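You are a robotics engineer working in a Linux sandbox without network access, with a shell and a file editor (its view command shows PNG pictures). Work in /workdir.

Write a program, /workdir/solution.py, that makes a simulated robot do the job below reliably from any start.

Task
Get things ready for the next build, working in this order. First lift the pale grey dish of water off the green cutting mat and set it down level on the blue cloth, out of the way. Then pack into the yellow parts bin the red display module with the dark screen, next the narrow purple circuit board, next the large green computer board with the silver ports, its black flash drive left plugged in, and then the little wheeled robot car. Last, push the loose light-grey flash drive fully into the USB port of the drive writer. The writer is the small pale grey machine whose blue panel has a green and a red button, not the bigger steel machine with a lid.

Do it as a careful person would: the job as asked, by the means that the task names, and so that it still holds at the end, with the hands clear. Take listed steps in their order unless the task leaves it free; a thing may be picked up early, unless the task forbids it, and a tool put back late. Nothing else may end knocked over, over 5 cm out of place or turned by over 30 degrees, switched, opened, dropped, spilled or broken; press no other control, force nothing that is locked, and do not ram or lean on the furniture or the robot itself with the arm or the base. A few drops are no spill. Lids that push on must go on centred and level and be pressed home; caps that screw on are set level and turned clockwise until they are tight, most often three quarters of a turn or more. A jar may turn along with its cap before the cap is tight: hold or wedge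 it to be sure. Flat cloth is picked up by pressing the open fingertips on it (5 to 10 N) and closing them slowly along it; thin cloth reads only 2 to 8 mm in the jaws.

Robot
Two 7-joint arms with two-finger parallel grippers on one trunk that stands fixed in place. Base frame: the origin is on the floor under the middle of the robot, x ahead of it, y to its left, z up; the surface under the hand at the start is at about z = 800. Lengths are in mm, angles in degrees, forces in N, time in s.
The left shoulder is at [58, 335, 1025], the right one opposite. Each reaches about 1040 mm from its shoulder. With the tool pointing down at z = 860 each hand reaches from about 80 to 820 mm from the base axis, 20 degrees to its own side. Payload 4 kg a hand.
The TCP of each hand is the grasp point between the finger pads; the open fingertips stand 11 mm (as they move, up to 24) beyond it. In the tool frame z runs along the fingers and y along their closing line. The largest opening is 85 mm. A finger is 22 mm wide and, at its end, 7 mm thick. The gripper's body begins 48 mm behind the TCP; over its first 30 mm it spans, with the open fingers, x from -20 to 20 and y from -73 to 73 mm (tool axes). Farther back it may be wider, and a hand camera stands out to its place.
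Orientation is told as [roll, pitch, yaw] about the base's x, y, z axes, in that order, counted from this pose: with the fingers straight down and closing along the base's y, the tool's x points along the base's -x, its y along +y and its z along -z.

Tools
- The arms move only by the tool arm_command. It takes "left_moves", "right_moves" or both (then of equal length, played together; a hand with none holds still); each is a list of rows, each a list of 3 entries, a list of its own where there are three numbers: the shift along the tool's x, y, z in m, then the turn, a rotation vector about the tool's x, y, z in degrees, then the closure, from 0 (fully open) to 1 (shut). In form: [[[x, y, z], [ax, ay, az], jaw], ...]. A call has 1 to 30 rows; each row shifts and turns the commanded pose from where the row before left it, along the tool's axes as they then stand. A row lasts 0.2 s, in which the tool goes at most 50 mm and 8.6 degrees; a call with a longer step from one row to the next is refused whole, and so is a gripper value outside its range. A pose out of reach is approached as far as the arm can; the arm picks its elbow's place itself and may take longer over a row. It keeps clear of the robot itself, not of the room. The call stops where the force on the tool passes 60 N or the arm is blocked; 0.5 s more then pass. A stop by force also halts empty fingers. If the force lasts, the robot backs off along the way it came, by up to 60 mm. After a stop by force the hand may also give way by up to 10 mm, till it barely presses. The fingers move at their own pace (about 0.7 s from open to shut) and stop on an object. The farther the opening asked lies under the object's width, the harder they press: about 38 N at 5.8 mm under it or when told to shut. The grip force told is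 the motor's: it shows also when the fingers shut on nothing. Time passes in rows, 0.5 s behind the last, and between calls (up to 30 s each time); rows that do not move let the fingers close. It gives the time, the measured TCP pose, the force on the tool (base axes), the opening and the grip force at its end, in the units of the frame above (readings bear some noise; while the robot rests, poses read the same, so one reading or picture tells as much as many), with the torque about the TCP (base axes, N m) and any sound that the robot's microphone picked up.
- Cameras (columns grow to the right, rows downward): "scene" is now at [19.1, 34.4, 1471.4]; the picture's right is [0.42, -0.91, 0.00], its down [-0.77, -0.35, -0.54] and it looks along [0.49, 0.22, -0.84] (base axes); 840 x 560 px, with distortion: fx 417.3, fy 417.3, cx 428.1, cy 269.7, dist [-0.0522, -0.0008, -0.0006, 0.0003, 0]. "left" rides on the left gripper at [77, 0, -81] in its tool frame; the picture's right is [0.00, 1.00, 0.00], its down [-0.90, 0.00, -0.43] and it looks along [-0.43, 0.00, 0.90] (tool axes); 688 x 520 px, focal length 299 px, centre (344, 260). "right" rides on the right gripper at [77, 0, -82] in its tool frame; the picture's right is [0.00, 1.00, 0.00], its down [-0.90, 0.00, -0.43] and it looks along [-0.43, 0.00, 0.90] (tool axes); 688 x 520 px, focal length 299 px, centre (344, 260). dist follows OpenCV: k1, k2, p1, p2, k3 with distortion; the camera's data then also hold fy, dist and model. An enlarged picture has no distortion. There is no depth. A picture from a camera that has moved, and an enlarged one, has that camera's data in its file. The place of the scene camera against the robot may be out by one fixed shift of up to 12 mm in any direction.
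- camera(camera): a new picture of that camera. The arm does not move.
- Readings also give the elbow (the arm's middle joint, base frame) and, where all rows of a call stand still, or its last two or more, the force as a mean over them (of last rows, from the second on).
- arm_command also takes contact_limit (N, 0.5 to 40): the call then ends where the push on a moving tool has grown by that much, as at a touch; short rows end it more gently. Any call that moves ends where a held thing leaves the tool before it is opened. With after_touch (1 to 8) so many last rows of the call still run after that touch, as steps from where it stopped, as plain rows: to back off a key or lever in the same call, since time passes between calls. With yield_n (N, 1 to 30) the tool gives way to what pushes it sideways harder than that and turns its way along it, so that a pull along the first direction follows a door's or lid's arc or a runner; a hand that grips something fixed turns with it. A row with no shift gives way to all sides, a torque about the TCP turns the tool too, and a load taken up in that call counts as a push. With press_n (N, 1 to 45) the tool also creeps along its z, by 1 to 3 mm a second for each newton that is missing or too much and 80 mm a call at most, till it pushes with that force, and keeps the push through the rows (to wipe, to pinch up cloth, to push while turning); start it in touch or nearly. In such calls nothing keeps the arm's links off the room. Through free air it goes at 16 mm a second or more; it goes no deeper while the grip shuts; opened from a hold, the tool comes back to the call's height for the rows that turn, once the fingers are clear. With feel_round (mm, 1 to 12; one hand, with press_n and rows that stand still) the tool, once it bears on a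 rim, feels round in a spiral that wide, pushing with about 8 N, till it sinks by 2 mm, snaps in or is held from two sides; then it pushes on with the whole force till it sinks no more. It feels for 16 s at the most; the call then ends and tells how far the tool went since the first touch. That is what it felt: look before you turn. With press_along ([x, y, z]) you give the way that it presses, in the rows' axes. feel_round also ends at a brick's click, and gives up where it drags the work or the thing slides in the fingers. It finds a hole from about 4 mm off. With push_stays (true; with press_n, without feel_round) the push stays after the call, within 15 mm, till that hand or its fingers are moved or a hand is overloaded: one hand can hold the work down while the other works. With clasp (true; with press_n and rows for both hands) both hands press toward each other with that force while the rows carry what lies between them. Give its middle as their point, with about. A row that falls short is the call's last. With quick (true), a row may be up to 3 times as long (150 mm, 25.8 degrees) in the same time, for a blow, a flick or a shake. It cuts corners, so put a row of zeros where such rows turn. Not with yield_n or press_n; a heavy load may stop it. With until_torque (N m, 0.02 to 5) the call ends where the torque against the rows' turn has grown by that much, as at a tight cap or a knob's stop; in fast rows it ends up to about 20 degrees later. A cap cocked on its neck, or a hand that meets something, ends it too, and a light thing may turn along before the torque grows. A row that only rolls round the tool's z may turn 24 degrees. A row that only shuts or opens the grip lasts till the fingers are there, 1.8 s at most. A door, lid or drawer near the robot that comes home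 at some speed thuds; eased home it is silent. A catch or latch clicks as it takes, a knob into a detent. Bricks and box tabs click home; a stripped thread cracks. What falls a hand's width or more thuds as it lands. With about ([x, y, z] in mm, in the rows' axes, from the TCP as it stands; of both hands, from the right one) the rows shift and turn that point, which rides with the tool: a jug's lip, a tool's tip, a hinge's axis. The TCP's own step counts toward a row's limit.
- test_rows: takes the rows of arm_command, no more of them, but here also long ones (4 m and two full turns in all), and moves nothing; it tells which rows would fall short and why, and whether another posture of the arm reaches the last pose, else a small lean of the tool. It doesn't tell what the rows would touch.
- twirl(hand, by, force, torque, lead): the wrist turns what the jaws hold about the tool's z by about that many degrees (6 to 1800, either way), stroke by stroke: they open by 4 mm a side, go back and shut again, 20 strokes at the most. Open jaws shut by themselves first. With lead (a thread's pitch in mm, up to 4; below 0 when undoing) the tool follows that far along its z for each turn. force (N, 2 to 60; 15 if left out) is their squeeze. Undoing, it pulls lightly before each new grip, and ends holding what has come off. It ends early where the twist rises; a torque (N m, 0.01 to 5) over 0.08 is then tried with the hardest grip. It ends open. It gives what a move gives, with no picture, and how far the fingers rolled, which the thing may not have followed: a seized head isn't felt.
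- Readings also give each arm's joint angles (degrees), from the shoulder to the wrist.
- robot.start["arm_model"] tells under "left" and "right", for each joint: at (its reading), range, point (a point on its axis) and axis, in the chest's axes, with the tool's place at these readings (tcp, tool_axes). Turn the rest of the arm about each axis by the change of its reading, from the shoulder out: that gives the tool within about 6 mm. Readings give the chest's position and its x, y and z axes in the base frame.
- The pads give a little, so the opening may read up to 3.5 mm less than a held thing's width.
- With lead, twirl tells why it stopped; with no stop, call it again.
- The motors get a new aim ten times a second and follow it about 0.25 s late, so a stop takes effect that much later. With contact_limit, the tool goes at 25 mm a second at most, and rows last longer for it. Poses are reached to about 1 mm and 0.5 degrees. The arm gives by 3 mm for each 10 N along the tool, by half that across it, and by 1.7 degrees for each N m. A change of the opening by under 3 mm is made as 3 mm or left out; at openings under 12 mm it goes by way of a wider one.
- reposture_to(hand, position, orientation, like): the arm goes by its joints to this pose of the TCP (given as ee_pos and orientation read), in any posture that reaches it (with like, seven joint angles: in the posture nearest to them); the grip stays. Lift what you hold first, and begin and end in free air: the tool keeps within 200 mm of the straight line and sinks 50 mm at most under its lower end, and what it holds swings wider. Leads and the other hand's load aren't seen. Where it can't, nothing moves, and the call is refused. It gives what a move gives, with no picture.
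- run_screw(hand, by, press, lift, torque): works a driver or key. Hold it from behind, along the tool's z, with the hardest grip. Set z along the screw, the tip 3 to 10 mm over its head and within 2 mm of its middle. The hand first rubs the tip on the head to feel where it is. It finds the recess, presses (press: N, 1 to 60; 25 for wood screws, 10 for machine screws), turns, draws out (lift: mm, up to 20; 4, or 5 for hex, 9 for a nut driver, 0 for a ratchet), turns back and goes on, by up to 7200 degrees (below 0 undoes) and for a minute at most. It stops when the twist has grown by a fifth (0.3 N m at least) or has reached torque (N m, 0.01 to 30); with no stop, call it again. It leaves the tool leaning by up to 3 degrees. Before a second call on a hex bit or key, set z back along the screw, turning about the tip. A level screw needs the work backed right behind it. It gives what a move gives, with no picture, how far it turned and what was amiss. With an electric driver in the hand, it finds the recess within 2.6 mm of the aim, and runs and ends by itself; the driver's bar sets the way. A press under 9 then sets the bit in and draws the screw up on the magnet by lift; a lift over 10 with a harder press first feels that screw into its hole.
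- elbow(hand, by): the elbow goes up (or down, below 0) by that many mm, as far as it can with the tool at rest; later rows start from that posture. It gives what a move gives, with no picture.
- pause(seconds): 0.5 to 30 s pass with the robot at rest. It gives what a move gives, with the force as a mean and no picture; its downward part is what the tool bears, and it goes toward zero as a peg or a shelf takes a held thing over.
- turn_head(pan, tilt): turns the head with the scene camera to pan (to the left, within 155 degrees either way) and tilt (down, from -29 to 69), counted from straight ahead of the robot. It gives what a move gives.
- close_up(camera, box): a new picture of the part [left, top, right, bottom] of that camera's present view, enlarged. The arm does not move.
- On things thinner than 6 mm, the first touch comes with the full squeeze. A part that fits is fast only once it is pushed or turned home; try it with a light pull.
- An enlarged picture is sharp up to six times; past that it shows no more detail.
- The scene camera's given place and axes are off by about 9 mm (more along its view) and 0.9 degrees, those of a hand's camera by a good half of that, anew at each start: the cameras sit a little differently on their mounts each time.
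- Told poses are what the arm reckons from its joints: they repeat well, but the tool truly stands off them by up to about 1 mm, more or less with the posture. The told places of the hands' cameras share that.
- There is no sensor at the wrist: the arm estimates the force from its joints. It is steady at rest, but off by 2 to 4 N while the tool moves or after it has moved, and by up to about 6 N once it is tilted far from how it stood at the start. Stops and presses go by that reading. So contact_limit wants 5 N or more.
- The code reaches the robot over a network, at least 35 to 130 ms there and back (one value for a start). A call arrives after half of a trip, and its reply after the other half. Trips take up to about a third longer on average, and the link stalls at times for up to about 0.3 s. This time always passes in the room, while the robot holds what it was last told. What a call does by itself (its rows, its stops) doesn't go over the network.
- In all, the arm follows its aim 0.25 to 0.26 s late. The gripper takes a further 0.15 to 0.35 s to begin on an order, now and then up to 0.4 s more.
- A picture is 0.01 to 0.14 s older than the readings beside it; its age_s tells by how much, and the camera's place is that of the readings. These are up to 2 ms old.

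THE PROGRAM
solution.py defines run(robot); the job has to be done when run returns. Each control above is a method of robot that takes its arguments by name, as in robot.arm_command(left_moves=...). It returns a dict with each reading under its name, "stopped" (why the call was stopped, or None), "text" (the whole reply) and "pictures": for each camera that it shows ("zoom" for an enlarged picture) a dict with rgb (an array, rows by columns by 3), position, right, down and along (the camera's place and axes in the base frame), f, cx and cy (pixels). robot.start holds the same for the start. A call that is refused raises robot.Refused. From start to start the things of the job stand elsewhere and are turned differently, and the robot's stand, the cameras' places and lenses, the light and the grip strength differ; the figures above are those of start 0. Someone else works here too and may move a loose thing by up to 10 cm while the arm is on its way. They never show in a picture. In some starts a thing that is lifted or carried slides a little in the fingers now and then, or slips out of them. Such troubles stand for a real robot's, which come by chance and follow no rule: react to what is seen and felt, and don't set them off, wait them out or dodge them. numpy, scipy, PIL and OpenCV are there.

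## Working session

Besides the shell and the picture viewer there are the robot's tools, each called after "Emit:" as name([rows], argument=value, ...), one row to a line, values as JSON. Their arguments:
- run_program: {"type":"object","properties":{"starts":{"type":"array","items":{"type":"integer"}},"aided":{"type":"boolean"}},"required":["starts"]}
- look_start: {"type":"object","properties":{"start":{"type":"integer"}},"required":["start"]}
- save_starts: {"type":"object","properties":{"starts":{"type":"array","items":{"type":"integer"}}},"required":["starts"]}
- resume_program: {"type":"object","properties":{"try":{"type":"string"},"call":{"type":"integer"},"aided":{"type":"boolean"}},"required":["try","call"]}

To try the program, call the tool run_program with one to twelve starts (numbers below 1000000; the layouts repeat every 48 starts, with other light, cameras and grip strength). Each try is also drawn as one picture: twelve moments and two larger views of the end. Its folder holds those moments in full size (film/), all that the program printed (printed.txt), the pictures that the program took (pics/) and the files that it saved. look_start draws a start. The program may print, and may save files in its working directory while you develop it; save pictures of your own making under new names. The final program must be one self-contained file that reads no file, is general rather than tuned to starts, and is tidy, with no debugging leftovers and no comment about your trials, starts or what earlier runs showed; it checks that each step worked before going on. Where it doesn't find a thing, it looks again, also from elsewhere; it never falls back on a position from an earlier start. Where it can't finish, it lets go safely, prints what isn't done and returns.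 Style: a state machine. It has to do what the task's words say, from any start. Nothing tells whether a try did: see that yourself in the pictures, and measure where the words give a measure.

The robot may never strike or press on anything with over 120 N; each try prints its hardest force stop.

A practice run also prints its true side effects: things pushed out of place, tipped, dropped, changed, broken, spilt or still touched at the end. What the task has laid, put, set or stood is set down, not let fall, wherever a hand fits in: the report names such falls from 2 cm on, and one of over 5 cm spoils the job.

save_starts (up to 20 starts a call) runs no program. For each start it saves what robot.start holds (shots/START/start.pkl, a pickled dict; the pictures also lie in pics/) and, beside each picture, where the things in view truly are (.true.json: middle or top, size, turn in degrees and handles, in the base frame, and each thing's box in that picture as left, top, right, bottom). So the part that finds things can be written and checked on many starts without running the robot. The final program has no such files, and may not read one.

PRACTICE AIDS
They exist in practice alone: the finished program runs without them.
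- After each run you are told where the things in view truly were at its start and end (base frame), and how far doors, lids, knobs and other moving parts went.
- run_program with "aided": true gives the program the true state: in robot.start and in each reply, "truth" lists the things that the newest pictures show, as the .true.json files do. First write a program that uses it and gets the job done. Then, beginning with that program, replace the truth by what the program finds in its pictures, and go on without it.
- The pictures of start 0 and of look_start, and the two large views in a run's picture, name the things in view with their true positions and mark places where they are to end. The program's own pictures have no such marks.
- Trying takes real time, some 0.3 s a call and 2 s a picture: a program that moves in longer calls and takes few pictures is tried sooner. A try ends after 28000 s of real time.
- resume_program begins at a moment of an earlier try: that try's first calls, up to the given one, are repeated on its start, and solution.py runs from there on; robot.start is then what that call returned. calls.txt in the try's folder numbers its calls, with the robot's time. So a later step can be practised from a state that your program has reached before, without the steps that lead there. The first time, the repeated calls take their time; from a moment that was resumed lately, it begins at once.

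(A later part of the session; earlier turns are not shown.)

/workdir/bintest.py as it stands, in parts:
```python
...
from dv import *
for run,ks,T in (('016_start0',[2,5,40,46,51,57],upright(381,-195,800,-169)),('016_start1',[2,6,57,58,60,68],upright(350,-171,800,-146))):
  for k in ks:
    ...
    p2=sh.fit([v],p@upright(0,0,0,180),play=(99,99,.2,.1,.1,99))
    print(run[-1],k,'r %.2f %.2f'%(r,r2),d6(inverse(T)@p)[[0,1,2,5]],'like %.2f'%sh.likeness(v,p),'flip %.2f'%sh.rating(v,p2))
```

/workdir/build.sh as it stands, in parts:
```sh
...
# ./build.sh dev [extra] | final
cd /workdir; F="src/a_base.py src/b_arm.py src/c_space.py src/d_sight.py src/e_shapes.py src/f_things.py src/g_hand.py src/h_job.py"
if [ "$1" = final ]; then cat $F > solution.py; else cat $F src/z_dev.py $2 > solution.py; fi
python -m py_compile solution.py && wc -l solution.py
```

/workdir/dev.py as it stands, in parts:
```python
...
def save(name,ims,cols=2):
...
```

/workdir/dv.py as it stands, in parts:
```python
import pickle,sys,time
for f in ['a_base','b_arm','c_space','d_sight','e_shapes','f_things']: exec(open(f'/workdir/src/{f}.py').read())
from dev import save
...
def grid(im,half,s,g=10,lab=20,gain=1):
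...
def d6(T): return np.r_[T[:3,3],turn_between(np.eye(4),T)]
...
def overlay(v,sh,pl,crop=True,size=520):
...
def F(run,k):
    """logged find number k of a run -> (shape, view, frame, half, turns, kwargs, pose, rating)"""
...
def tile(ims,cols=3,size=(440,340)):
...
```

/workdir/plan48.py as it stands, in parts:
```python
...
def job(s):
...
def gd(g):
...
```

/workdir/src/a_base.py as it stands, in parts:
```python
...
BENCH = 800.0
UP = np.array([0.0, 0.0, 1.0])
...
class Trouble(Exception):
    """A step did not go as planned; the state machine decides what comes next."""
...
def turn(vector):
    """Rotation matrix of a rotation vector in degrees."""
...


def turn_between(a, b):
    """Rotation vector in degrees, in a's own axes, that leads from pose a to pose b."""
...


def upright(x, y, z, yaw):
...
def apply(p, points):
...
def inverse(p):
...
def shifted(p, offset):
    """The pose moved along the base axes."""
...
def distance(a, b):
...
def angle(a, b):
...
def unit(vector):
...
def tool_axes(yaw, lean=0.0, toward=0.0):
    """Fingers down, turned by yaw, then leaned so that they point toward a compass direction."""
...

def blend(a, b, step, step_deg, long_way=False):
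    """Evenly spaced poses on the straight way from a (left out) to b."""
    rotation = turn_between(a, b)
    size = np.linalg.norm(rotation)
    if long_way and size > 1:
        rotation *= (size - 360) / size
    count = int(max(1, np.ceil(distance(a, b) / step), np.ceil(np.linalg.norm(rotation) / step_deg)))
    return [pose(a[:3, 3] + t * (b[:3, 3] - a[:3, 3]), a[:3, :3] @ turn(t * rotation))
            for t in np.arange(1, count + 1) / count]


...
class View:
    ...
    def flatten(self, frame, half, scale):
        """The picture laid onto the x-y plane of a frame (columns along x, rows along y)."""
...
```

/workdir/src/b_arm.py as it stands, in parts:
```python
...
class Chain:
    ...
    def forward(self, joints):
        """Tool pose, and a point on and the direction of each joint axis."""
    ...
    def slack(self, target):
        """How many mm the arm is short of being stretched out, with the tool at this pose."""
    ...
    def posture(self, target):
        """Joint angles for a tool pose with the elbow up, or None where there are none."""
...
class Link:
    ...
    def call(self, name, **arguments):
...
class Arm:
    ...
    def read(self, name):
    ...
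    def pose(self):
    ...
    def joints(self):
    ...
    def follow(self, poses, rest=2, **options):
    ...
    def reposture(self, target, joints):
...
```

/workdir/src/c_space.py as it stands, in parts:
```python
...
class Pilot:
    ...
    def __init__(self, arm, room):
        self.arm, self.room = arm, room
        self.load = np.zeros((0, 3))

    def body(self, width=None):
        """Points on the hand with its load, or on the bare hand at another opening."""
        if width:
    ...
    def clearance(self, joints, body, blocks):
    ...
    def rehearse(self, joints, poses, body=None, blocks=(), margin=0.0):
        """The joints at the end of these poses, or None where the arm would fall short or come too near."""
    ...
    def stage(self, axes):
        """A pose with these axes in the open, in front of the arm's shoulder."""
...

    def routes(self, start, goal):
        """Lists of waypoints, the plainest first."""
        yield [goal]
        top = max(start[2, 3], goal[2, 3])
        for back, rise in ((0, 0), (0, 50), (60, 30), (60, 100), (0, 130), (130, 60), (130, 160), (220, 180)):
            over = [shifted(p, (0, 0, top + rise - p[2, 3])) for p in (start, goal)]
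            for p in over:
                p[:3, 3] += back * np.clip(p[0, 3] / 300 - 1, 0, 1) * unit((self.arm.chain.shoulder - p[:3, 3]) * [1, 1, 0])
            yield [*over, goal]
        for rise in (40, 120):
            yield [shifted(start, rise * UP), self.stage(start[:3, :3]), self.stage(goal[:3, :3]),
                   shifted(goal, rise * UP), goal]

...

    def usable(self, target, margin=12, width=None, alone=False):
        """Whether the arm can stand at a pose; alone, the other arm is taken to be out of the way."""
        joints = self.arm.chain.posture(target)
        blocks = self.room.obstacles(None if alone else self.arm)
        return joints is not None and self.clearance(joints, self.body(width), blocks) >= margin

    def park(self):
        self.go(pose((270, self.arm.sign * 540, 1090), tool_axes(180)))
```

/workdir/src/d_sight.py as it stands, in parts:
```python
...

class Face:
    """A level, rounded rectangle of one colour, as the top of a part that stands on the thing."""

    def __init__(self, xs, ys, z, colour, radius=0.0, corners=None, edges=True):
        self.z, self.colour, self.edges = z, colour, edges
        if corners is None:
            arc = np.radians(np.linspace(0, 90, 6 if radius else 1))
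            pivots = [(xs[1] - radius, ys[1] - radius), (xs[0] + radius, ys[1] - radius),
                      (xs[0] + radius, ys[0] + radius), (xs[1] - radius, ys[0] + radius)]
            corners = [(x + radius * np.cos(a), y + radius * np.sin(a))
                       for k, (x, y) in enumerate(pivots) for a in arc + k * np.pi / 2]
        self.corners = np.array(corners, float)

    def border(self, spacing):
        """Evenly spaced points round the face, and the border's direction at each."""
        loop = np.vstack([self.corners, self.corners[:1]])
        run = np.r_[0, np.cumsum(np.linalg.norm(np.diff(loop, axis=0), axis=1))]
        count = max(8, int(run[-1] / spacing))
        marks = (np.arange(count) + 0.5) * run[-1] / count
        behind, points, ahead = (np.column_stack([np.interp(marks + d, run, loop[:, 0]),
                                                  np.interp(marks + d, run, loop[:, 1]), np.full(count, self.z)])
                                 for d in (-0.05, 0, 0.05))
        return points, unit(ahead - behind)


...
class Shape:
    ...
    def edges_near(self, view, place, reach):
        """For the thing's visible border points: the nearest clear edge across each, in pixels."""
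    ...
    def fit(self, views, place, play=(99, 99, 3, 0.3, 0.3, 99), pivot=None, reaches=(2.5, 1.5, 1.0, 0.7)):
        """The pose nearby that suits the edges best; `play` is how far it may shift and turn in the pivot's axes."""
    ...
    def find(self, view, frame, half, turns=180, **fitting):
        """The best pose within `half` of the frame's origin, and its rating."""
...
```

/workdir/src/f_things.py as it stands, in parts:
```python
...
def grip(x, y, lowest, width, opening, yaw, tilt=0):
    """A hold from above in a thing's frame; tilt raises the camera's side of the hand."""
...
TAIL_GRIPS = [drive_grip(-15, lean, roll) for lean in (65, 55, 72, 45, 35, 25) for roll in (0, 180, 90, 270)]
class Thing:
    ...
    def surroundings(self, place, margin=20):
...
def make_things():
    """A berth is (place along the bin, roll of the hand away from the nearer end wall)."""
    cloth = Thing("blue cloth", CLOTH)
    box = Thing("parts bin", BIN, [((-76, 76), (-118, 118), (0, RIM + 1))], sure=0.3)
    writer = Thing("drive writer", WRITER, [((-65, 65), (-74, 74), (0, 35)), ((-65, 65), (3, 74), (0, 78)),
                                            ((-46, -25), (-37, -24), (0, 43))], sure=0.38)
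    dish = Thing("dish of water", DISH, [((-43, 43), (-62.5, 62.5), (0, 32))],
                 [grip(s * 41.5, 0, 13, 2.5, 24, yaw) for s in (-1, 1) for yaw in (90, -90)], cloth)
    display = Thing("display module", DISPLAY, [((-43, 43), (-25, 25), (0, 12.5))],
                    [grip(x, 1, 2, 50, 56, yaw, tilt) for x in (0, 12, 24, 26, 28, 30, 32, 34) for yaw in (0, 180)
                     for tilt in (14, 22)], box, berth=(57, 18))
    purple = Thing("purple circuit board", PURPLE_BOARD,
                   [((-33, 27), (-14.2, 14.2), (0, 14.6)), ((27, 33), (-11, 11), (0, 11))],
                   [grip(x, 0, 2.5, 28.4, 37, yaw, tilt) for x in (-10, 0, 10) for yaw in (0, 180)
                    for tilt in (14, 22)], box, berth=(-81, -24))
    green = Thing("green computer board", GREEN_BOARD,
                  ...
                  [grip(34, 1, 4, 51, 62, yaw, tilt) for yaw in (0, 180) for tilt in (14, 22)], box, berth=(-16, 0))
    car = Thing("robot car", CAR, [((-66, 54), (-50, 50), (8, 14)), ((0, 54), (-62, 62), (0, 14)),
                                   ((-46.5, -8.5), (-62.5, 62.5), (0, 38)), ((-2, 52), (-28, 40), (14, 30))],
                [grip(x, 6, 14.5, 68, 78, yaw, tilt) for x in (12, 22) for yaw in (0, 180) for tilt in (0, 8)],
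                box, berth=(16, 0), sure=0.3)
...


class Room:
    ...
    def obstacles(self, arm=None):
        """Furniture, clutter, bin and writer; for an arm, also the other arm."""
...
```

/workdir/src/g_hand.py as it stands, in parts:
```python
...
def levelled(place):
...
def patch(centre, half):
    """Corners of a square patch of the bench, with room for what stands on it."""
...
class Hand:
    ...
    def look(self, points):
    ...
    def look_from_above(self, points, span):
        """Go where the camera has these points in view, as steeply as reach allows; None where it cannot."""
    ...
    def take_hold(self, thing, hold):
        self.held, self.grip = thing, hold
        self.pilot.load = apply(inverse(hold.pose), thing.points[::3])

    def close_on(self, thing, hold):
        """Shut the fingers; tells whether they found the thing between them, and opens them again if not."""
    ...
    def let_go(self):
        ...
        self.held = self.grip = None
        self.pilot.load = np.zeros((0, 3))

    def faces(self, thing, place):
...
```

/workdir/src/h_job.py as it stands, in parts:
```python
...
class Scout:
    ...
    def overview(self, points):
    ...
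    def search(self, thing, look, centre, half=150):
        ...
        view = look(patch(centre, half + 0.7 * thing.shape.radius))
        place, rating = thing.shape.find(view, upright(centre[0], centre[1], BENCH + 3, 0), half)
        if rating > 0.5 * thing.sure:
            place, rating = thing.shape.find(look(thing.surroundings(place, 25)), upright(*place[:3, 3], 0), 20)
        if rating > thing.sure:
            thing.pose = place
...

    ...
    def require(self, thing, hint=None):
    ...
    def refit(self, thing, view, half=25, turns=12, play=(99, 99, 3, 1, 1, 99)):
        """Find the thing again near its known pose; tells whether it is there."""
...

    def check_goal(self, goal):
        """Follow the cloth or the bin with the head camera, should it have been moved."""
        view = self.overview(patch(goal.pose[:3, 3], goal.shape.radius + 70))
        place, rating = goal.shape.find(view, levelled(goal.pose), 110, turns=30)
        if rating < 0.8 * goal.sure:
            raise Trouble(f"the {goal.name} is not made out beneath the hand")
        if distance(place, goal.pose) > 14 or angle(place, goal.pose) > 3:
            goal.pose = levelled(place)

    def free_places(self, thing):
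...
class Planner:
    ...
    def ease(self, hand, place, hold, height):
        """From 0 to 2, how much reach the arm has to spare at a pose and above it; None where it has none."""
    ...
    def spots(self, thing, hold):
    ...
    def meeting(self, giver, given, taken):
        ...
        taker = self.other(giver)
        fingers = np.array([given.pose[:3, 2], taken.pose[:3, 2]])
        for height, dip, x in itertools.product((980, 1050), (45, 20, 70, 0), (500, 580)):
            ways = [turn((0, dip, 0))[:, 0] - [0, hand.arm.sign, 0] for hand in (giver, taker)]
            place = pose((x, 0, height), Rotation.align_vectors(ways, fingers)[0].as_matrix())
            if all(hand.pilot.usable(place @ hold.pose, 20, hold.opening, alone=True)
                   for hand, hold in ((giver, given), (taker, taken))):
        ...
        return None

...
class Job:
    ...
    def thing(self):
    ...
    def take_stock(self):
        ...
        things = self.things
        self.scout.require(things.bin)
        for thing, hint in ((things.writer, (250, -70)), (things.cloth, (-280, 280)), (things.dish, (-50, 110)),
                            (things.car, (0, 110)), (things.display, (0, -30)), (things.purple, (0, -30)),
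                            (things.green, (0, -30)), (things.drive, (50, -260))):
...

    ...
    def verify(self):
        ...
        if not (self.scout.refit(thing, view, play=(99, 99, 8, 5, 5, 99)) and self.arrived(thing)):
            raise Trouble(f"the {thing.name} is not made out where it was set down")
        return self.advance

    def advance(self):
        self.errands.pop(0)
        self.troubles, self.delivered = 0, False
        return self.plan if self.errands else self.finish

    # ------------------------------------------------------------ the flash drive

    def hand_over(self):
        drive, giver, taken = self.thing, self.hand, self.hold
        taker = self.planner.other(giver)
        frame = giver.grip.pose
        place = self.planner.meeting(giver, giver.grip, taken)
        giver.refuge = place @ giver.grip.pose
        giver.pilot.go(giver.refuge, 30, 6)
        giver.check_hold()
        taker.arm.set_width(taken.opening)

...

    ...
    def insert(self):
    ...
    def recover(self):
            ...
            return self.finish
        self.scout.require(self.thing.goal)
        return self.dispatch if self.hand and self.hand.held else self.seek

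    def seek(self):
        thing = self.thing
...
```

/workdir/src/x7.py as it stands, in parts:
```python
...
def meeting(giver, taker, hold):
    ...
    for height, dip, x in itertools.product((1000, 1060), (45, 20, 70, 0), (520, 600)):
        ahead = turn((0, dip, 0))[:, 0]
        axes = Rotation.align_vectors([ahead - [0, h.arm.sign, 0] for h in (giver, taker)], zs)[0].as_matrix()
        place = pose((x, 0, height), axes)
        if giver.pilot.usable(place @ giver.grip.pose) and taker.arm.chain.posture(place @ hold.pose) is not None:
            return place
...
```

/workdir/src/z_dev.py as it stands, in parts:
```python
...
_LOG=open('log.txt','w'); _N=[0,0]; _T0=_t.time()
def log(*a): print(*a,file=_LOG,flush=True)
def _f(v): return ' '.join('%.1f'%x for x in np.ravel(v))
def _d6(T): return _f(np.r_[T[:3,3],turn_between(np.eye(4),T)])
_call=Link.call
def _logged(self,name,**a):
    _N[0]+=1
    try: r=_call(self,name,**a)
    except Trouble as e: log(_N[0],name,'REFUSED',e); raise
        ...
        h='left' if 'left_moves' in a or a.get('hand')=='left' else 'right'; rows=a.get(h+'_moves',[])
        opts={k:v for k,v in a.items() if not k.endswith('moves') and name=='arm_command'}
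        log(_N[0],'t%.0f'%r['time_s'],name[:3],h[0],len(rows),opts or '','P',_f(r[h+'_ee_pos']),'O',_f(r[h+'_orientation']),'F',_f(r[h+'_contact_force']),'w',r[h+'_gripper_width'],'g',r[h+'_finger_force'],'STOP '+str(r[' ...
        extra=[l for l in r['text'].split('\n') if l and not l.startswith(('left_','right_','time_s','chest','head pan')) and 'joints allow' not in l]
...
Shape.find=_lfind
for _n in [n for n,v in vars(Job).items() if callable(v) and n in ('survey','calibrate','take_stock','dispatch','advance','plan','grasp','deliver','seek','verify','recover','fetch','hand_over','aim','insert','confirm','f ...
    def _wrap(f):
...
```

```bash
cd /workdir && python - <<'E'
import sys; sys.path.insert(0,'/workdir')
from dv import *
ims=[]
for run,ks,T in (('016_start0',[5,46],upright(381,-195,800,-169)),('016_start1',[6,57],upright(350,-171,800,-146))):
  for k in ks:
    sh,v,fr,half,turns,kw,pl,r=F(run,k)
    p,r2=sh.find(v,upright(*T[:2,3]+[30,-20],800,0),150,play=(99,99,.2,.1,.1,99))
    ims.append(overlay(v,sh,p,size=640))
save('f',[tile(ims,2,(640,480))],1)
E
```

```text
(no output)
```

View /workdir/view/f.png

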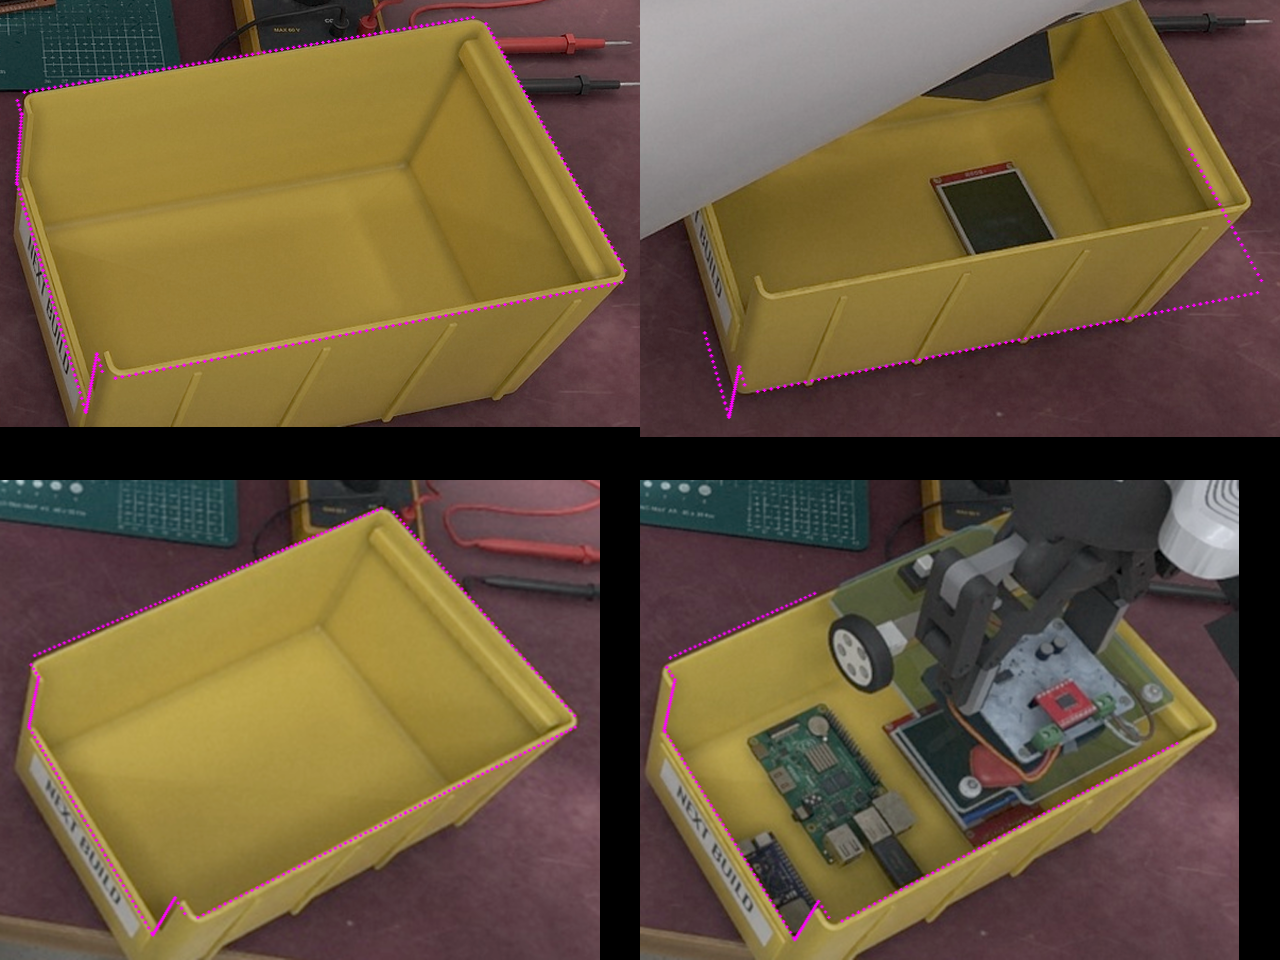

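```bash
cd /workdir && python - <<'E'
import sys; sys.path.insert(0,'/workdir')
from dv import *
ims=[]
for k in (69,61):
    sh,v,fr,half,turns,kw,pl,r=F('016_start1',k)
    p,r=sh.find(v,upright(351,-173,800,-145.4),20,turns=5,play=(99,99,3,.1,.1,99)); print(d6(p),r,apply(inverse(p),v.pose[:3,3]))
    pts,px,ac,w,off=sh.edges_near(v,p,1.5*sh.grain)
    for nm,m in dict(xp=pts[:,0]>74.9,xm=pts[:,0]<-74.9,rear=pts[:,1]>117.4,low=pts[:,2]<65.1,top=(pts[:,1]<-117.4)&(pts[:,2]>124.9),sl=(pts[:,2]>66)&(pts[:,2]<124)).items(): print(nm,m.sum(),'%.2f %.2f'%(w[m].mean(),np.median(off[m])) if m.any() else '',end=' | ')
    print()
    if k==69:
        for z in (65,125): ims.append(grid(v.flatten(p@pose((0,-110,z)),(85,20),7)[0],(85,20),7,g=5,lab=10,gain=1.3))
save('f',[np.vstack(ims)],1)
E
```

```text
[ 351.82 -172.12  800.17    0.01   -0.01 -145.38] 0.573749947300002 [-10.9  -56.25 362.89]
xp 54 0.95 0.08 | xm 77 0.96 -0.04 | rear 48 0.92 0.08 | low 45 0.98 -2.09 | top 10 0.94 0.11 | sl 40 0.91 -0.01 | 
[ 352.05 -172.74  799.91    0.01   -0.02 -145.29] 0.6073688279089144 [ -5.62 -14.58 362.86]
xp 55 0.93 -0.26 | xm 77 0.97 0.15 | rear 45 0.91 -0.21 | low 38 0.98 1.16 | top 5 0.95 0.28 | sl 20 0.94 -0.20 | 
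```

View /workdir/view/f.png

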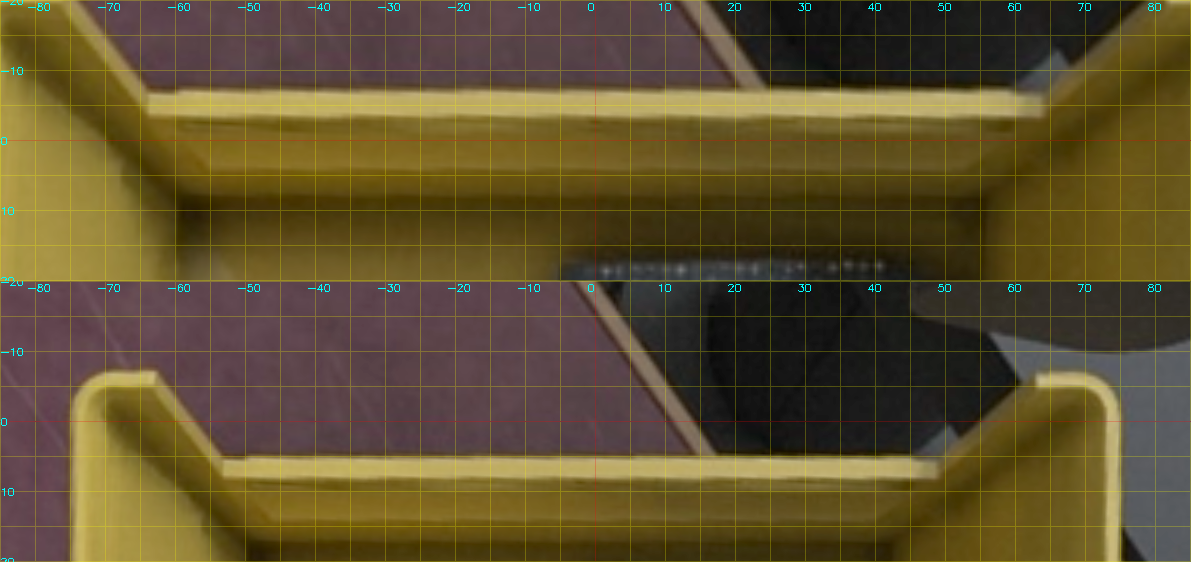

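```bash
cd /workdir && python - <<'E'
def sub(p,a,b,n=1):
    s=open(p).read(); assert s.count(a)>=1,(p,a); open(p,'w').write(s.replace(a,b) if n==0 else s.replace(a,b,n))
sub('src/e_shapes.py','-115.5','-117.3',0)
sub('src/f_things.py','''[((-66, 54), (-50, 50), (8, 14)), ((0, 54), (-62, 62), (0, 14)),
''','''[((-66, 66), (-50, 50), (8, 14)), ((10, 57), (-62.5, 62.5), (0, 14)),
''')
# ---- blend without the long way; routes through the joints
sub('src/a_base.py','''def blend(a, b, step, step_deg, long_way=False):
    """Evenly spaced poses on the straight way from a (left out) to b."""
    rotation = turn_between(a, b)
    size = np.linalg.norm(rotation)
    if long_way and size > 1:
        rotation *= (size - 360) / size
''','''def blend(a, b, step, step_deg):
    """Evenly spaced poses on the straight way from a (left out) to b."""
    rotation = turn_between(a, b)
''')
s=open('src/c_space.py').read()
i=s.index('    def routes(self'); j=s.index('    def usable(self')
s=s[:i]+'''    def detours(self, start, goal):
        """Pairs of poses over the start and the goal, ever higher and nearer to the shoulder."""
        yield start, goal
        top = max(start[2, 3], goal[2, 3])
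        for back, rise in ((0, 0), (0, 50), (60, 30), (60, 100), (0, 130), (130, 60), (130, 160), (220, 100), (220, 180)):
            yield [shifted(p, (top + rise - p[2, 3]) * UP + back * np.clip(p[0, 3] / 300 - 1, 0, 1)
                           * unit((self.arm.chain.shoulder - p[:3, 3]) * [1, 1, 0])) for p in (start, goal)]

    def routes(self, start, goal, postures):
        """Lists of waypoints, the plainest first; the middle part is straight in space or in the joints."""
        for over in self.detours(start, goal):
            yield [start, *over, goal]
            if angle(start, goal) > 30:
                ends = [self.rehearse(q, blend(p, o, 40, 8)) for q, p, o in zip(postures, (start, goal), over)]
                if ends[0] is not None and ends[1] is not None:
                    swing = [self.arm.chain.forward(q)[0] for q in np.linspace(*ends, 8)[1:-1]]
                    yield [start, over[0], *swing, over[1], goal]
        for rise in (40, 120):
            yield [start, shifted(start, rise * UP), self.stage(start[:3, :3]), self.stage(goal[:3, :3]),
                   shifted(goal, rise * UP), goal]

    def route(self, joints, start, goal, step=40, step_deg=8):
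        """Row poses of a clear way from start to goal and the joints at its end, or None."""
        body, blocks = self.body(), self.room.obstacles(self.arm)
        final = self.arm.chain.posture(goal)
        if final is None:
            return None
        margin = min(18, min(self.clearance(q, body, blocks) for q in (joints, final)) - 2)
        for waypoints in self.routes(start, goal, (joints, final)):
            poses = [p for a, b in zip(waypoints, waypoints[1:]) if a is not b for p in blend(a, b, step, step_deg)]
            end = self.rehearse(joints, poses, body, blocks, margin)
            if end is not None:
                return poses, end
        return None

    def travel(self, goal, step=40, step_deg=8):
        """Follow a clear route to the goal; tells whether there was one."""
        arm = self.arm
        way = self.route(arm.joints, arm.pose, goal, step, step_deg)
        stopped = way and arm.follow(way[0])
        if stopped:
            raise Trouble(f"the {arm.side} arm was stopped on its way: {stopped}")
        return way is not None

    def unwind(self):
        """Go into the open and there, by the joints, into the arm's plainest posture."""
        arm = self.arm
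        if not any(self.travel(self.stage(turn((0, 0, yaw)) @ arm.pose[:3, :3])) for yaw in (0, 45, -45, 90, -90)):
            raise Trouble(f"the {arm.side} arm finds no way into the open")
        home = self.stage(tool_axes(180))
        if arm.reposture(home, arm.chain.posture(home)):
            raise Trouble(f"the {arm.side} arm cannot change its posture")

    def go(self, goal, step=40, step_deg=8):
        arm, unwound = self.arm, self.keep_level
        for _ in range(4):
            if self.travel(goal, step, step_deg):
                if distance(arm.pose, goal) < 4 and angle(arm.pose, goal) < 2:
                    return
            elif not unwound:
                self.unwind()
                unwound = True
        raise Trouble(f"the {arm.side} arm finds no clear way")

'''+s[j:]
s=s.replace('''        self.load = np.zeros((0, 3))

    def body''','''        self.load = np.zeros((0, 3))
        self.keep_level = False

    def body''')
s=s.replace('''    def park(self):
        self.go(pose((270, self.arm.sign * 540, 1090), tool_axes(180)))
''','''    def park(self):
        """Wait beside the head camera's view, in a plain posture."""
        arm = self.arm
        place = pose((270, arm.sign * 540, 1090), tool_axes(180))
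        if distance(arm.pose, place) > 5 or angle(arm.pose, place) > 3:
            self.go(place)
        plain = arm.chain.posture(place)
        if np.abs(arm.joints - plain).max() > 70:
            arm.reposture(place, plain)
''')
open('src/c_space.py','w').write(s)
sub('src/g_hand.py','''        self.pilot.load = apply(inverse(hold.pose), thing.points[::3])
''','''        self.pilot.load = apply(inverse(hold.pose), thing.points[::3])
        self.pilot.keep_level = thing is self.room.things.dish
''')
sub('src/g_hand.py','''        self.pilot.load = np.zeros((0, 3))
''','''        self.pilot.load, self.pilot.keep_level = np.zeros((0, 3)), False
''')
# ---- scout
sub('src/h_job.py','''        place, rating = thing.shape.find(view, upright(centre[0], centre[1], BENCH + 3, 0), half)
        if rating > 0.5 * thing.sure:
            place, rating = thing.shape.find(look(thing.surroundings(place, 25)), upright(*place[:3, 3], 0), 20)
''','''        frame = upright(centre[0], centre[1], BENCH + (4 if thing.grips else 0), 0)
        place, rating = thing.shape.find(view, frame, half, play=SLIDING)
        if rating > 0.5 * thing.sure:
            place, rating = thing.shape.find(look(thing.surroundings(place, 25)), levelled(place), 20, play=SLIDING)
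''')
sub('src/h_job.py','''    def check_goal(self, goal):
        """Follow the cloth or the bin with the head camera, should it have been moved."""
        view = self.overview(patch(goal.pose[:3, 3], goal.shape.radius + 70))
        place, rating = goal.shape.find(view, levelled(goal.pose), 110, turns=30)
        if rating < 0.8 * goal.sure:
            raise Trouble(f"the {goal.name} is not made out beneath the hand")
        if distance(place, goal.pose) > 14 or angle(place, goal.pose) > 3:
            goal.pose = levelled(place)
''','''    def gauge(self, thing):
        """Measure a thing that was found from afar with a free hand's camera, from straight above."""
        for hand in sorted(self.hands, key=lambda hand: -hand.arm.sign * thing.pose[1, 3]):
            view = not hand.held and hand.look_from_above(thing.surroundings(thing.pose, 30), 330)
            if view:
                found = self.refit(thing, view, play=(99, 99, 1, 0.1, 0.1, 99))
                hand.pilot.park()
                if found:
                    thing.pose = levelled(thing.pose)
                    return
        raise Trouble(f"the {thing.name} is not made out from above")

    def check_goal(self, goal):
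        """The head camera must not see the cloth or the bin anywhere but at its known place."""
        view = self.overview(patch(goal.pose[:3, 3], goal.shape.radius + 70))
        place, rating = goal.shape.find(view, levelled(goal.pose), 110, turns=30, play=SLIDING)
        unmoved = goal.shape.rating(view, goal.shape.fit([view], levelled(goal.pose), play=SLIDING))
        if rating > 1.2 * unmoved and (distance(place, goal.pose) > 10 or angle(place, goal.pose) > 3):
            raise Trouble(f"the {goal.name} is no longer where it was")
''')
sub('src/d_sight.py','''class Face:''','''SLIDING = (99, 99, 0.2, 0.1, 0.1, 99)


class Face:''')
sub('src/h_job.py','''        self.scout.require(things.bin)
        for thing, hint''','''        self.scout.require(things.bin)
        self.scout.gauge(things.bin)
        for thing, hint''')
sub('src/h_job.py','''        self.scout.require(self.thing.goal)
''','''        self.scout.require(self.thing.goal)
        if self.thing.goal is self.things.bin:
            self.scout.gauge(self.things.bin)
''')
sub('src/h_job.py','''        giver.refuge = place @ giver.grip.pose
        giver.pilot.go(giver.refuge, 30, 6)
''','''        giver.pilot.go(place @ giver.grip.pose, 30, 6)
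        giver.refuge = giver.arm.pose
''')
sub('src/h_job.py','''            raise Trouble(f"the {thing.name} is not made out where it was set down")
        return self.advance
''','''            raise Trouble(f"the {thing.name} is not made out where it was set down")
        return self.watch if thing is self.things.dish else self.advance

    def watch(self):
        """The dish must stand still on the cloth; one that creeps is lifted and set down anew."""
        dish, hand = self.thing, self.hand
        places = []
        for _ in range(3):
            self.link.call("pause", seconds=2)
            places.append(dish.shape.fit([hand.look(dish.surroundings(dish.pose, 30))], dish.pose, play=SLIDING))
        dish.pose = levelled(places[-1])
        log('   watch',*[_d6(p) for p in places],sep=' | ') #dev
        if self.troubles < 3 and any(distance(p, places[0]) > 1 or angle(p, places[0]) > 1 for p in places):
            raise Trouble("the dish does not stand still") if False else None
        return self.advance
''')
sub('src/h_job.py','''        if self.troubles < 3 and any(distance(p, places[0]) > 1 or angle(p, places[0]) > 1 for p in places):
            raise Trouble("the dish does not stand still") if False else None
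''','''        if self.troubles < 3 and any(distance(p, places[0]) > 1 or angle(p, places[0]) > 1 for p in places):
            self.troubles += 1
            return self.plan
''')
sub('src/z_dev.py',"def log(*a): print(*a,file=_LOG,flush=True)","def log(*a,**k): print(*a,file=_LOG,flush=True,**k)\n_MV=open('moves.pkl','wb')")
sub('src/z_dev.py',"    try: r=_call(self,name,**a)","    before=dict(self.readings)\n    try: r=_call(self,name,**a)")
sub('src/z_dev.py',"        opts={k:v","        _pk.dump((_N[0],name,h,rows,*[{k:d[h+'_'+k] for k in ('ee_pos','orientation','joint angles')} for d in (before,r)],r['stopped']),_MV); _MV.flush()\n        opts={k:v")
sub('src/z_dev.py',"'g',r[h+'_finger_force'],","'Q',' '.join('%.0f'%x for x in r[h+'_joint angles']) if len(rows)>4 or not rows else '',")
sub('src/z_dev.py',"'rescue','relay'","'rescue','relay','watch'")
sub('src/h_job.py','''            ways = [turn((0, dip, 0))[:, 0] - [0, hand.arm.sign, 0] for hand in (giver, taker)]
            place = pose((x, 0, height), Rotation.align_vectors(ways, fingers)[0].as_matrix())
''','''            ahead = turn((0, dip, 0))[:, 0]
            ways = [ahead - [0, hand.arm.sign, 0] for hand in (giver, taker)] + [ahead]
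            place = pose((x, 0, height), Rotation.align_vectors(ways, fingers, [1, 1, 0.01])[0].as_matrix())
''')
sub('src/h_job.py','''        fingers = np.array([given.pose[:3, 2], taken.pose[:3, 2]])
''','''        fingers = np.array([given.pose[:3, 2], taken.pose[:3, 2], given.pose[:3, 0]])
''')
E
./build.sh dev && cat > dbg.py <<'E'
exec(open('/workdir/plan48.py').read().split("if __name__")[0])
for s in (18,35):
    j=job(s); P=j.planner; th=j.things.drive
    print(s,d6(j.things.writer.pose),d6(j.things.mat.pose))
    for g in TAIL_GRIPS:
        for sp in P.spots(th,g):
            if sp.room>-3:
                t=sp.pose@g.pose
                out=[]
                for h in j.hands:
                    q=h.arm.chain.posture(shifted(t,45*UP))
                    out.append('%s sl %.0f %s'%(h.arm.side[0],h.arm.chain.slack(t),'noq' if q is None else 'cl %.0f'%h.pilot.clearance(q,h.pilot.body(g.opening),j.room.obstacles())))
                print('  ',gd(g),'room %.1f'%sp.room,'z',t[:3,2],'cam up %.1f'%t[2,0],*out)
    j=job(6); P=j.planner; j.errands[:]=j.errands[4:]; th=j.thing
for g in th.grips:
    for sp in P.spots(th,g): print(sp.room,[ (h.arm.chain.slack(sp.pose@g.pose).round(),h.arm.chain.slack(shifted(sp.pose@g.pose,145*UP)).round(),P.ease(h,sp.pose,g,145),P.ease(h,th.pose,g,70)) for h in j.hands])
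print(d6(j.things.bin.pose),d6(th.pose))
E
python dbg.py
```

```text
1731 solution.py
18 [ 924.  -46.  800.   -0.   -0. -179.] [674.  50. 800.   0.   0.   0.]
   x-15 l65 w 7 room 8.9 z [-0.91 -0.02 -0.42] cam up 0.9 l sl -510 noq r sl -501 noq
   x-15 l65 w 7 room 8.9 z [-0.91 -0.02 -0.42] cam up 0.9 l sl -510 noq r sl -501 noq
   x-15 l55 w 7 room -0.1 z [ 0.82  0.01 -0.57] cam up 0.8 l sl 10 cl 28 r sl 32 cl 28
   x-15 l55 w 7 room 8.9 z [-0.82 -0.01 -0.57] cam up 0.8 l sl -483 noq r sl -474 noq
   x-15 l55 w 7 room 8.9 z [-0.82 -0.01 -0.57] cam up 0.8 l sl -483 noq r sl -474 noq
   x-15 l55 w 7 room -0.1 z [ 0.82  0.01 -0.57] cam up 0.8 l sl 10 cl 28 r sl 32 cl 28
   x-15 l72 w 7 room 4.8 z [-0.95 -0.02 -0.31] cam up 1.0 l sl -525 noq r sl -516 noq
   x-15 l72 w 7 room 4.8 z [-0.95 -0.02 -0.31] cam up 1.0 l sl -525 noq r sl -516 noq
   x-15 l45 w17 room 1.7 z [-0.01  0.71 -0.71] cam up 0.7 l sl -342 noq r sl -172 noq
   x-15 l45 w17 room 1.7 z [-0.01  0.71 -0.71] cam up 0.7 l sl -342 noq r sl -172 noq
   x-15 l45 w 7 room 4.8 z [ 0.71  0.01 -0.71] cam up 0.7 l sl -25 noq r sl -4 noq
   x-15 l45 w 7 room 8.9 z [-0.71 -0.01 -0.71] cam up 0.7 l sl -450 noq r sl -440 noq
   x-15 l45 w 7 room 8.9 z [-0.71 -0.01 -0.71] cam up 0.7 l sl -450 noq r sl -440 noq
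   x-15 l45 w 7 room 4.8 z [ 0.71  0.01 -0.71] cam up 0.7 l sl -25 noq r sl -4 noq
   x-15 l35 w17 room 11.6 z [-0.01  0.57 -0.82] cam up 0.6 l sl -322 noq r sl -181 noq
   x-15 l35 w17 room 11.6 z [-0.01  0.57 -0.82] cam up 0.6 l sl -322 noq r sl -181 noq
   x-15 l35 w 7 room 8.9 z [ 0.57  0.01 -0.82] cam up 0.6 l sl -67 noq r sl -49 noq
   x-15 l35 w 7 room 8.9 z [-0.57 -0.01 -0.82] cam up 0.6 l sl -411 noq r sl -401 noq
   x-15 l35 w 7 room 8.9 z [-0.57 -0.01 -0.82] cam up 0.6 l sl -411 noq r sl -401 noq
   x-15 l35 w 7 room 8.9 z [ 0.57  0.01 -0.82] cam up 0.6 l sl -67 noq r sl -49 noq
   x-15 l25 w17 room 14.9 z [-0.01  0.42 -0.91] cam up 0.4 l sl -300 noq r sl -192 noq
   x-15 l25 w17 room 6.5 z [ 0.01 -0.42 -0.91] cam up 0.4 l sl -197 noq r sl -279 noq
   x-15 l25 w17 room 6.5 z [ 0.01 -0.42 -0.91] cam up 0.4 l sl -197 noq r sl -279 noq
   x-15 l25 w17 room 14.9 z [-0.01  0.42 -0.91] cam up 0.4 l sl -300 noq r sl -192 noq
   x-15 l25 w 7 room 8.9 z [ 0.42  0.01 -0.91] cam up 0.4 l sl -115 noq r sl -98 noq
   x-15 l25 w 7 room 8.9 z [-0.42 -0.01 -0.91] cam up 0.4 l sl -368 noq r sl -357 noq
   x-15 l25 w 7 room 8.9 z [-0.42 -0.01 -0.91] cam up 0.4 l sl -368 noq r sl -357 noq
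   x-15 l25 w 7 room 8.9 z [ 0.42  0.01 -0.91] cam up 0.4 l sl -115 noq r sl -98 noq
35 [912.  12. 800.   0.   0.  97.] [674.  50. 800.   0.   0.   0.]
   x-15 l65 w17 room 11.9 z [-0.9  -0.11 -0.42] cam up 0.9 l sl -488 noq r sl -498 noq
   x-15 l65 w17 room 11.9 z [-0.9  -0.11 -0.42] cam up 0.9 l sl -488 noq r sl -498 noq
   x-15 l55 w17 room -2.2 z [ 0.81  0.1  -0.57] cam up 0.8 l sl 3 noq r sl 52 cl 38
   x-15 l55 w17 room 12.1 z [-0.81 -0.1  -0.57] cam up 0.8 l sl -462 noq r sl -470 noq
   x-15 l55 w17 room 12.1 z [-0.81 -0.1  -0.57] cam up 0.8 l sl -462 noq r sl -470 noq
   x-15 l55 w17 room -2.2 z [ 0.81  0.1  -0.57] cam up 0.8 l sl 3 noq r sl 52 cl 38
   x-15 l55 w 7 room -0.1 z [ 0.1  -0.81 -0.57] cam up 0.8 l sl -124 noq r sl -299 noq
   x-15 l55 w 7 room -0.1 z [ 0.1  -0.81 -0.57] cam up 0.8 l sl -124 noq r sl -299 noq
   x-15 l72 w17 room 4.7 z [-0.94 -0.12 -0.31] cam up 1.0 l sl -503 noq r sl -513 noq
   x-15 l72 w17 room 4.7 z [-0.94 -0.12 -0.31] cam up 1.0 l sl -503 noq r sl -513 noq
   x-15 l45 w17 room 5.2 z [ 0.7   0.09 -0.71] cam up 0.7 l sl -29 noq r sl 14 cl 38
   x-15 l45 w17 room 12.7 z [-0.7  -0.09 -0.71] cam up 0.7 l sl -430 noq r sl -436 noq
   x-15 l45 w17 room 12.7 z [-0.7  -0.09 -0.71] cam up 0.7 l sl -430 noq r sl -436 noq
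   x-15 l45 w17 room 5.2 z [ 0.7   0.09 -0.71] cam up 0.7 l sl -29 noq r sl 14 cl 38
   x-15 l45 w 7 room 4.8 z [ 0.09 -0.7  -0.71] cam up 0.7 l sl -135 noq r sl -285 noq
   x-15 l45 w 7 room -1.7 z [-0.09  0.7  -0.71] cam up 0.7 l sl -353 noq r sl -187 noq
   x-15 l45 w 7 room -1.7 z [-0.09  0.7  -0.71] cam up 0.7 l sl -353 noq r sl -187 noq
   x-15 l45 w 7 room 4.8 z [ 0.09 -0.7  -0.71] cam up 0.7 l sl -135 noq r sl -285 noq
   x-15 l35 w17 room 11.6 z [ 0.57  0.07 -0.82] cam up 0.6 l sl -68 noq r sl -32 noq
   x-15 l35 w17 room 13.6 z [-0.57 -0.07 -0.82] cam up 0.6 l sl -393 noq r sl -396 noq
   x-15 l35 w17 room 13.6 z [-0.57 -0.07 -0.82] cam up 0.6 l sl -393 noq r sl -396 noq
   x-15 l35 w17 room 11.6 z [ 0.57  0.07 -0.82] cam up 0.6 l sl -68 noq r sl -32 noq
   x-15 l35 w 7 room 8.5 z [ 0.07 -0.57 -0.82] cam up 0.6 l sl -152 noq r sl -270 noq
   x-15 l35 w 7 room 8.9 z [-0.07  0.57 -0.82] cam up 0.6 l sl -329 noq r sl -191 noq
   x-15 l35 w 7 room 8.9 z [-0.07  0.57 -0.82] cam up 0.6 l sl -329 noq r sl -191 noq
   x-15 l35 w 7 room 8.5 z [ 0.07 -0.57 -0.82] cam up 0.6 l sl -152 noq r sl -270 noq
   x-15 l25 w17 room 14.9 z [ 0.42  0.05 -0.91] cam up 0.4 l sl -113 noq r sl -84 noq
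   x-15 l25 w17 room 14.9 z [-0.42 -0.05 -0.91] cam up 0.4 l sl -352 noq r sl -351 noq
   x-15 l25 w17 room 14.9 z [-0.42 -0.05 -0.91] cam up 0.4 l sl -352 noq r sl -351 noq
   x-15 l25 w17 room 14.9 z [ 0.42  0.05 -0.91] cam up 0.4 l sl -113 noq r sl -84 noq
   x-15 l25 w 7 room 8.9 z [ 0.05 -0.42 -0.91] cam up 0.4 l sl -172 noq r sl -256 noq
   x-15 l25 w 7 room 8.9 z [-0.05  0.42 -0.91] cam up 0.4 l sl -303 noq r sl -197 noq
   x-15 l25 w 7 room 8.9 z [-0.05  0.42 -0.91] cam up 0.4 l sl -303 noq r sl -197 noq
   x-15 l25 w 7 room 8.9 z [ 0.05 -0.42 -0.91] cam up 0.4 l sl -172 noq r sl -256 noq
-0.14766478625156765 [(np.float64(36.0), np.float64(-3.0), None, None), (np.float64(441.0), np.float64(358.0), 2.0, None)]
-0.14766478625156765 [(np.float64(52.0), np.float64(12.0), np.float64(0.48899565712512866), None), (np.float64(430.0), np.float64(349.0), 2.0, None)]
0.07198178648587827 [(np.float64(26.0), np.float64(-12.0), None, None), (np.float64(470.0), np.float64(381.0), 2.0, None)]
0.07198178648586406 [(np.float64(59.0), np.float64(20.0), np.float64(0.780474550120166), None), (np.float64(399.0), np.float64(325.0), 2.0, None)]
2.3056283055213953 [(np.float64(35.0), np.float64(-3.0), None, None), (np.float64(443.0), np.float64(359.0), 2.0, None)]
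2.3056283055213953 [(np.float64(52.0), np.float64(13.0), np.float64(0.505194212745455), None), (np.float64(428.0), np.float64(348.0), 2.0, None)]
2.3056283055213953 [(np.float64(45.0), np.float64(6.0), None, 2.0), (np.float64(406.0), np.float64(331.0), 2.0, None)]
2.3056283055213953 [(np.float64(41.0), np.float64(3.0), None, 2.0), (np.float64(466.0), np.float64(377.0), 2.0, None)]
-0.6195137643975812 [(np.float64(33.0), np.float64(-5.0), None, None), (np.float64(449.0), np.float64(364.0), 2.0, None)]
-0.6195137643975812 [(np.float64(54.0), np.float64(14.0), np.float64(0.5678606005871825), None), (np.float64(422.0), np.float64(343.0), 2.0, None)]
-0.1631388997283807 [(np.float64(26.0), np.float64(-12.0), None, None), (np.float64(472.0), np.float64(382.0), 2.0, None)]
-0.1631388997283807 [(np.float64(60.0), np.float64(20.0), np.float64(0.7926592622555654), None), (np.float64(397.0), np.float64(323.0), 2.0, None)]
2.3056283055213953 [(np.float64(33.0), np.float64(-6.0), None, None), (np.float64(450.0), np.float64(365.0), 2.0, None)]
2.3056283055213953 [(np.float64(54.0), np.float64(15.0), np.float64(0.5829935044667627), None), (np.float64(420.0), np.float64(341.0), 2.0, None)]
2.3056283055213953 [(np.float64(43.0), np.float64(4.0), None, 2.0), (np.float64(415.0), np.float64(338.0), 2.0, None)]
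2.3056283055213953 [(np.float64(44.0), np.float64(5.0), None, 2.0), (np.float64(458.0), np.float64(371.0), 2.0, None)]
[ 320. -277.  800.   -0.   -0. -143.] [660. 125. 803.  -0.  -0. -93.]
```

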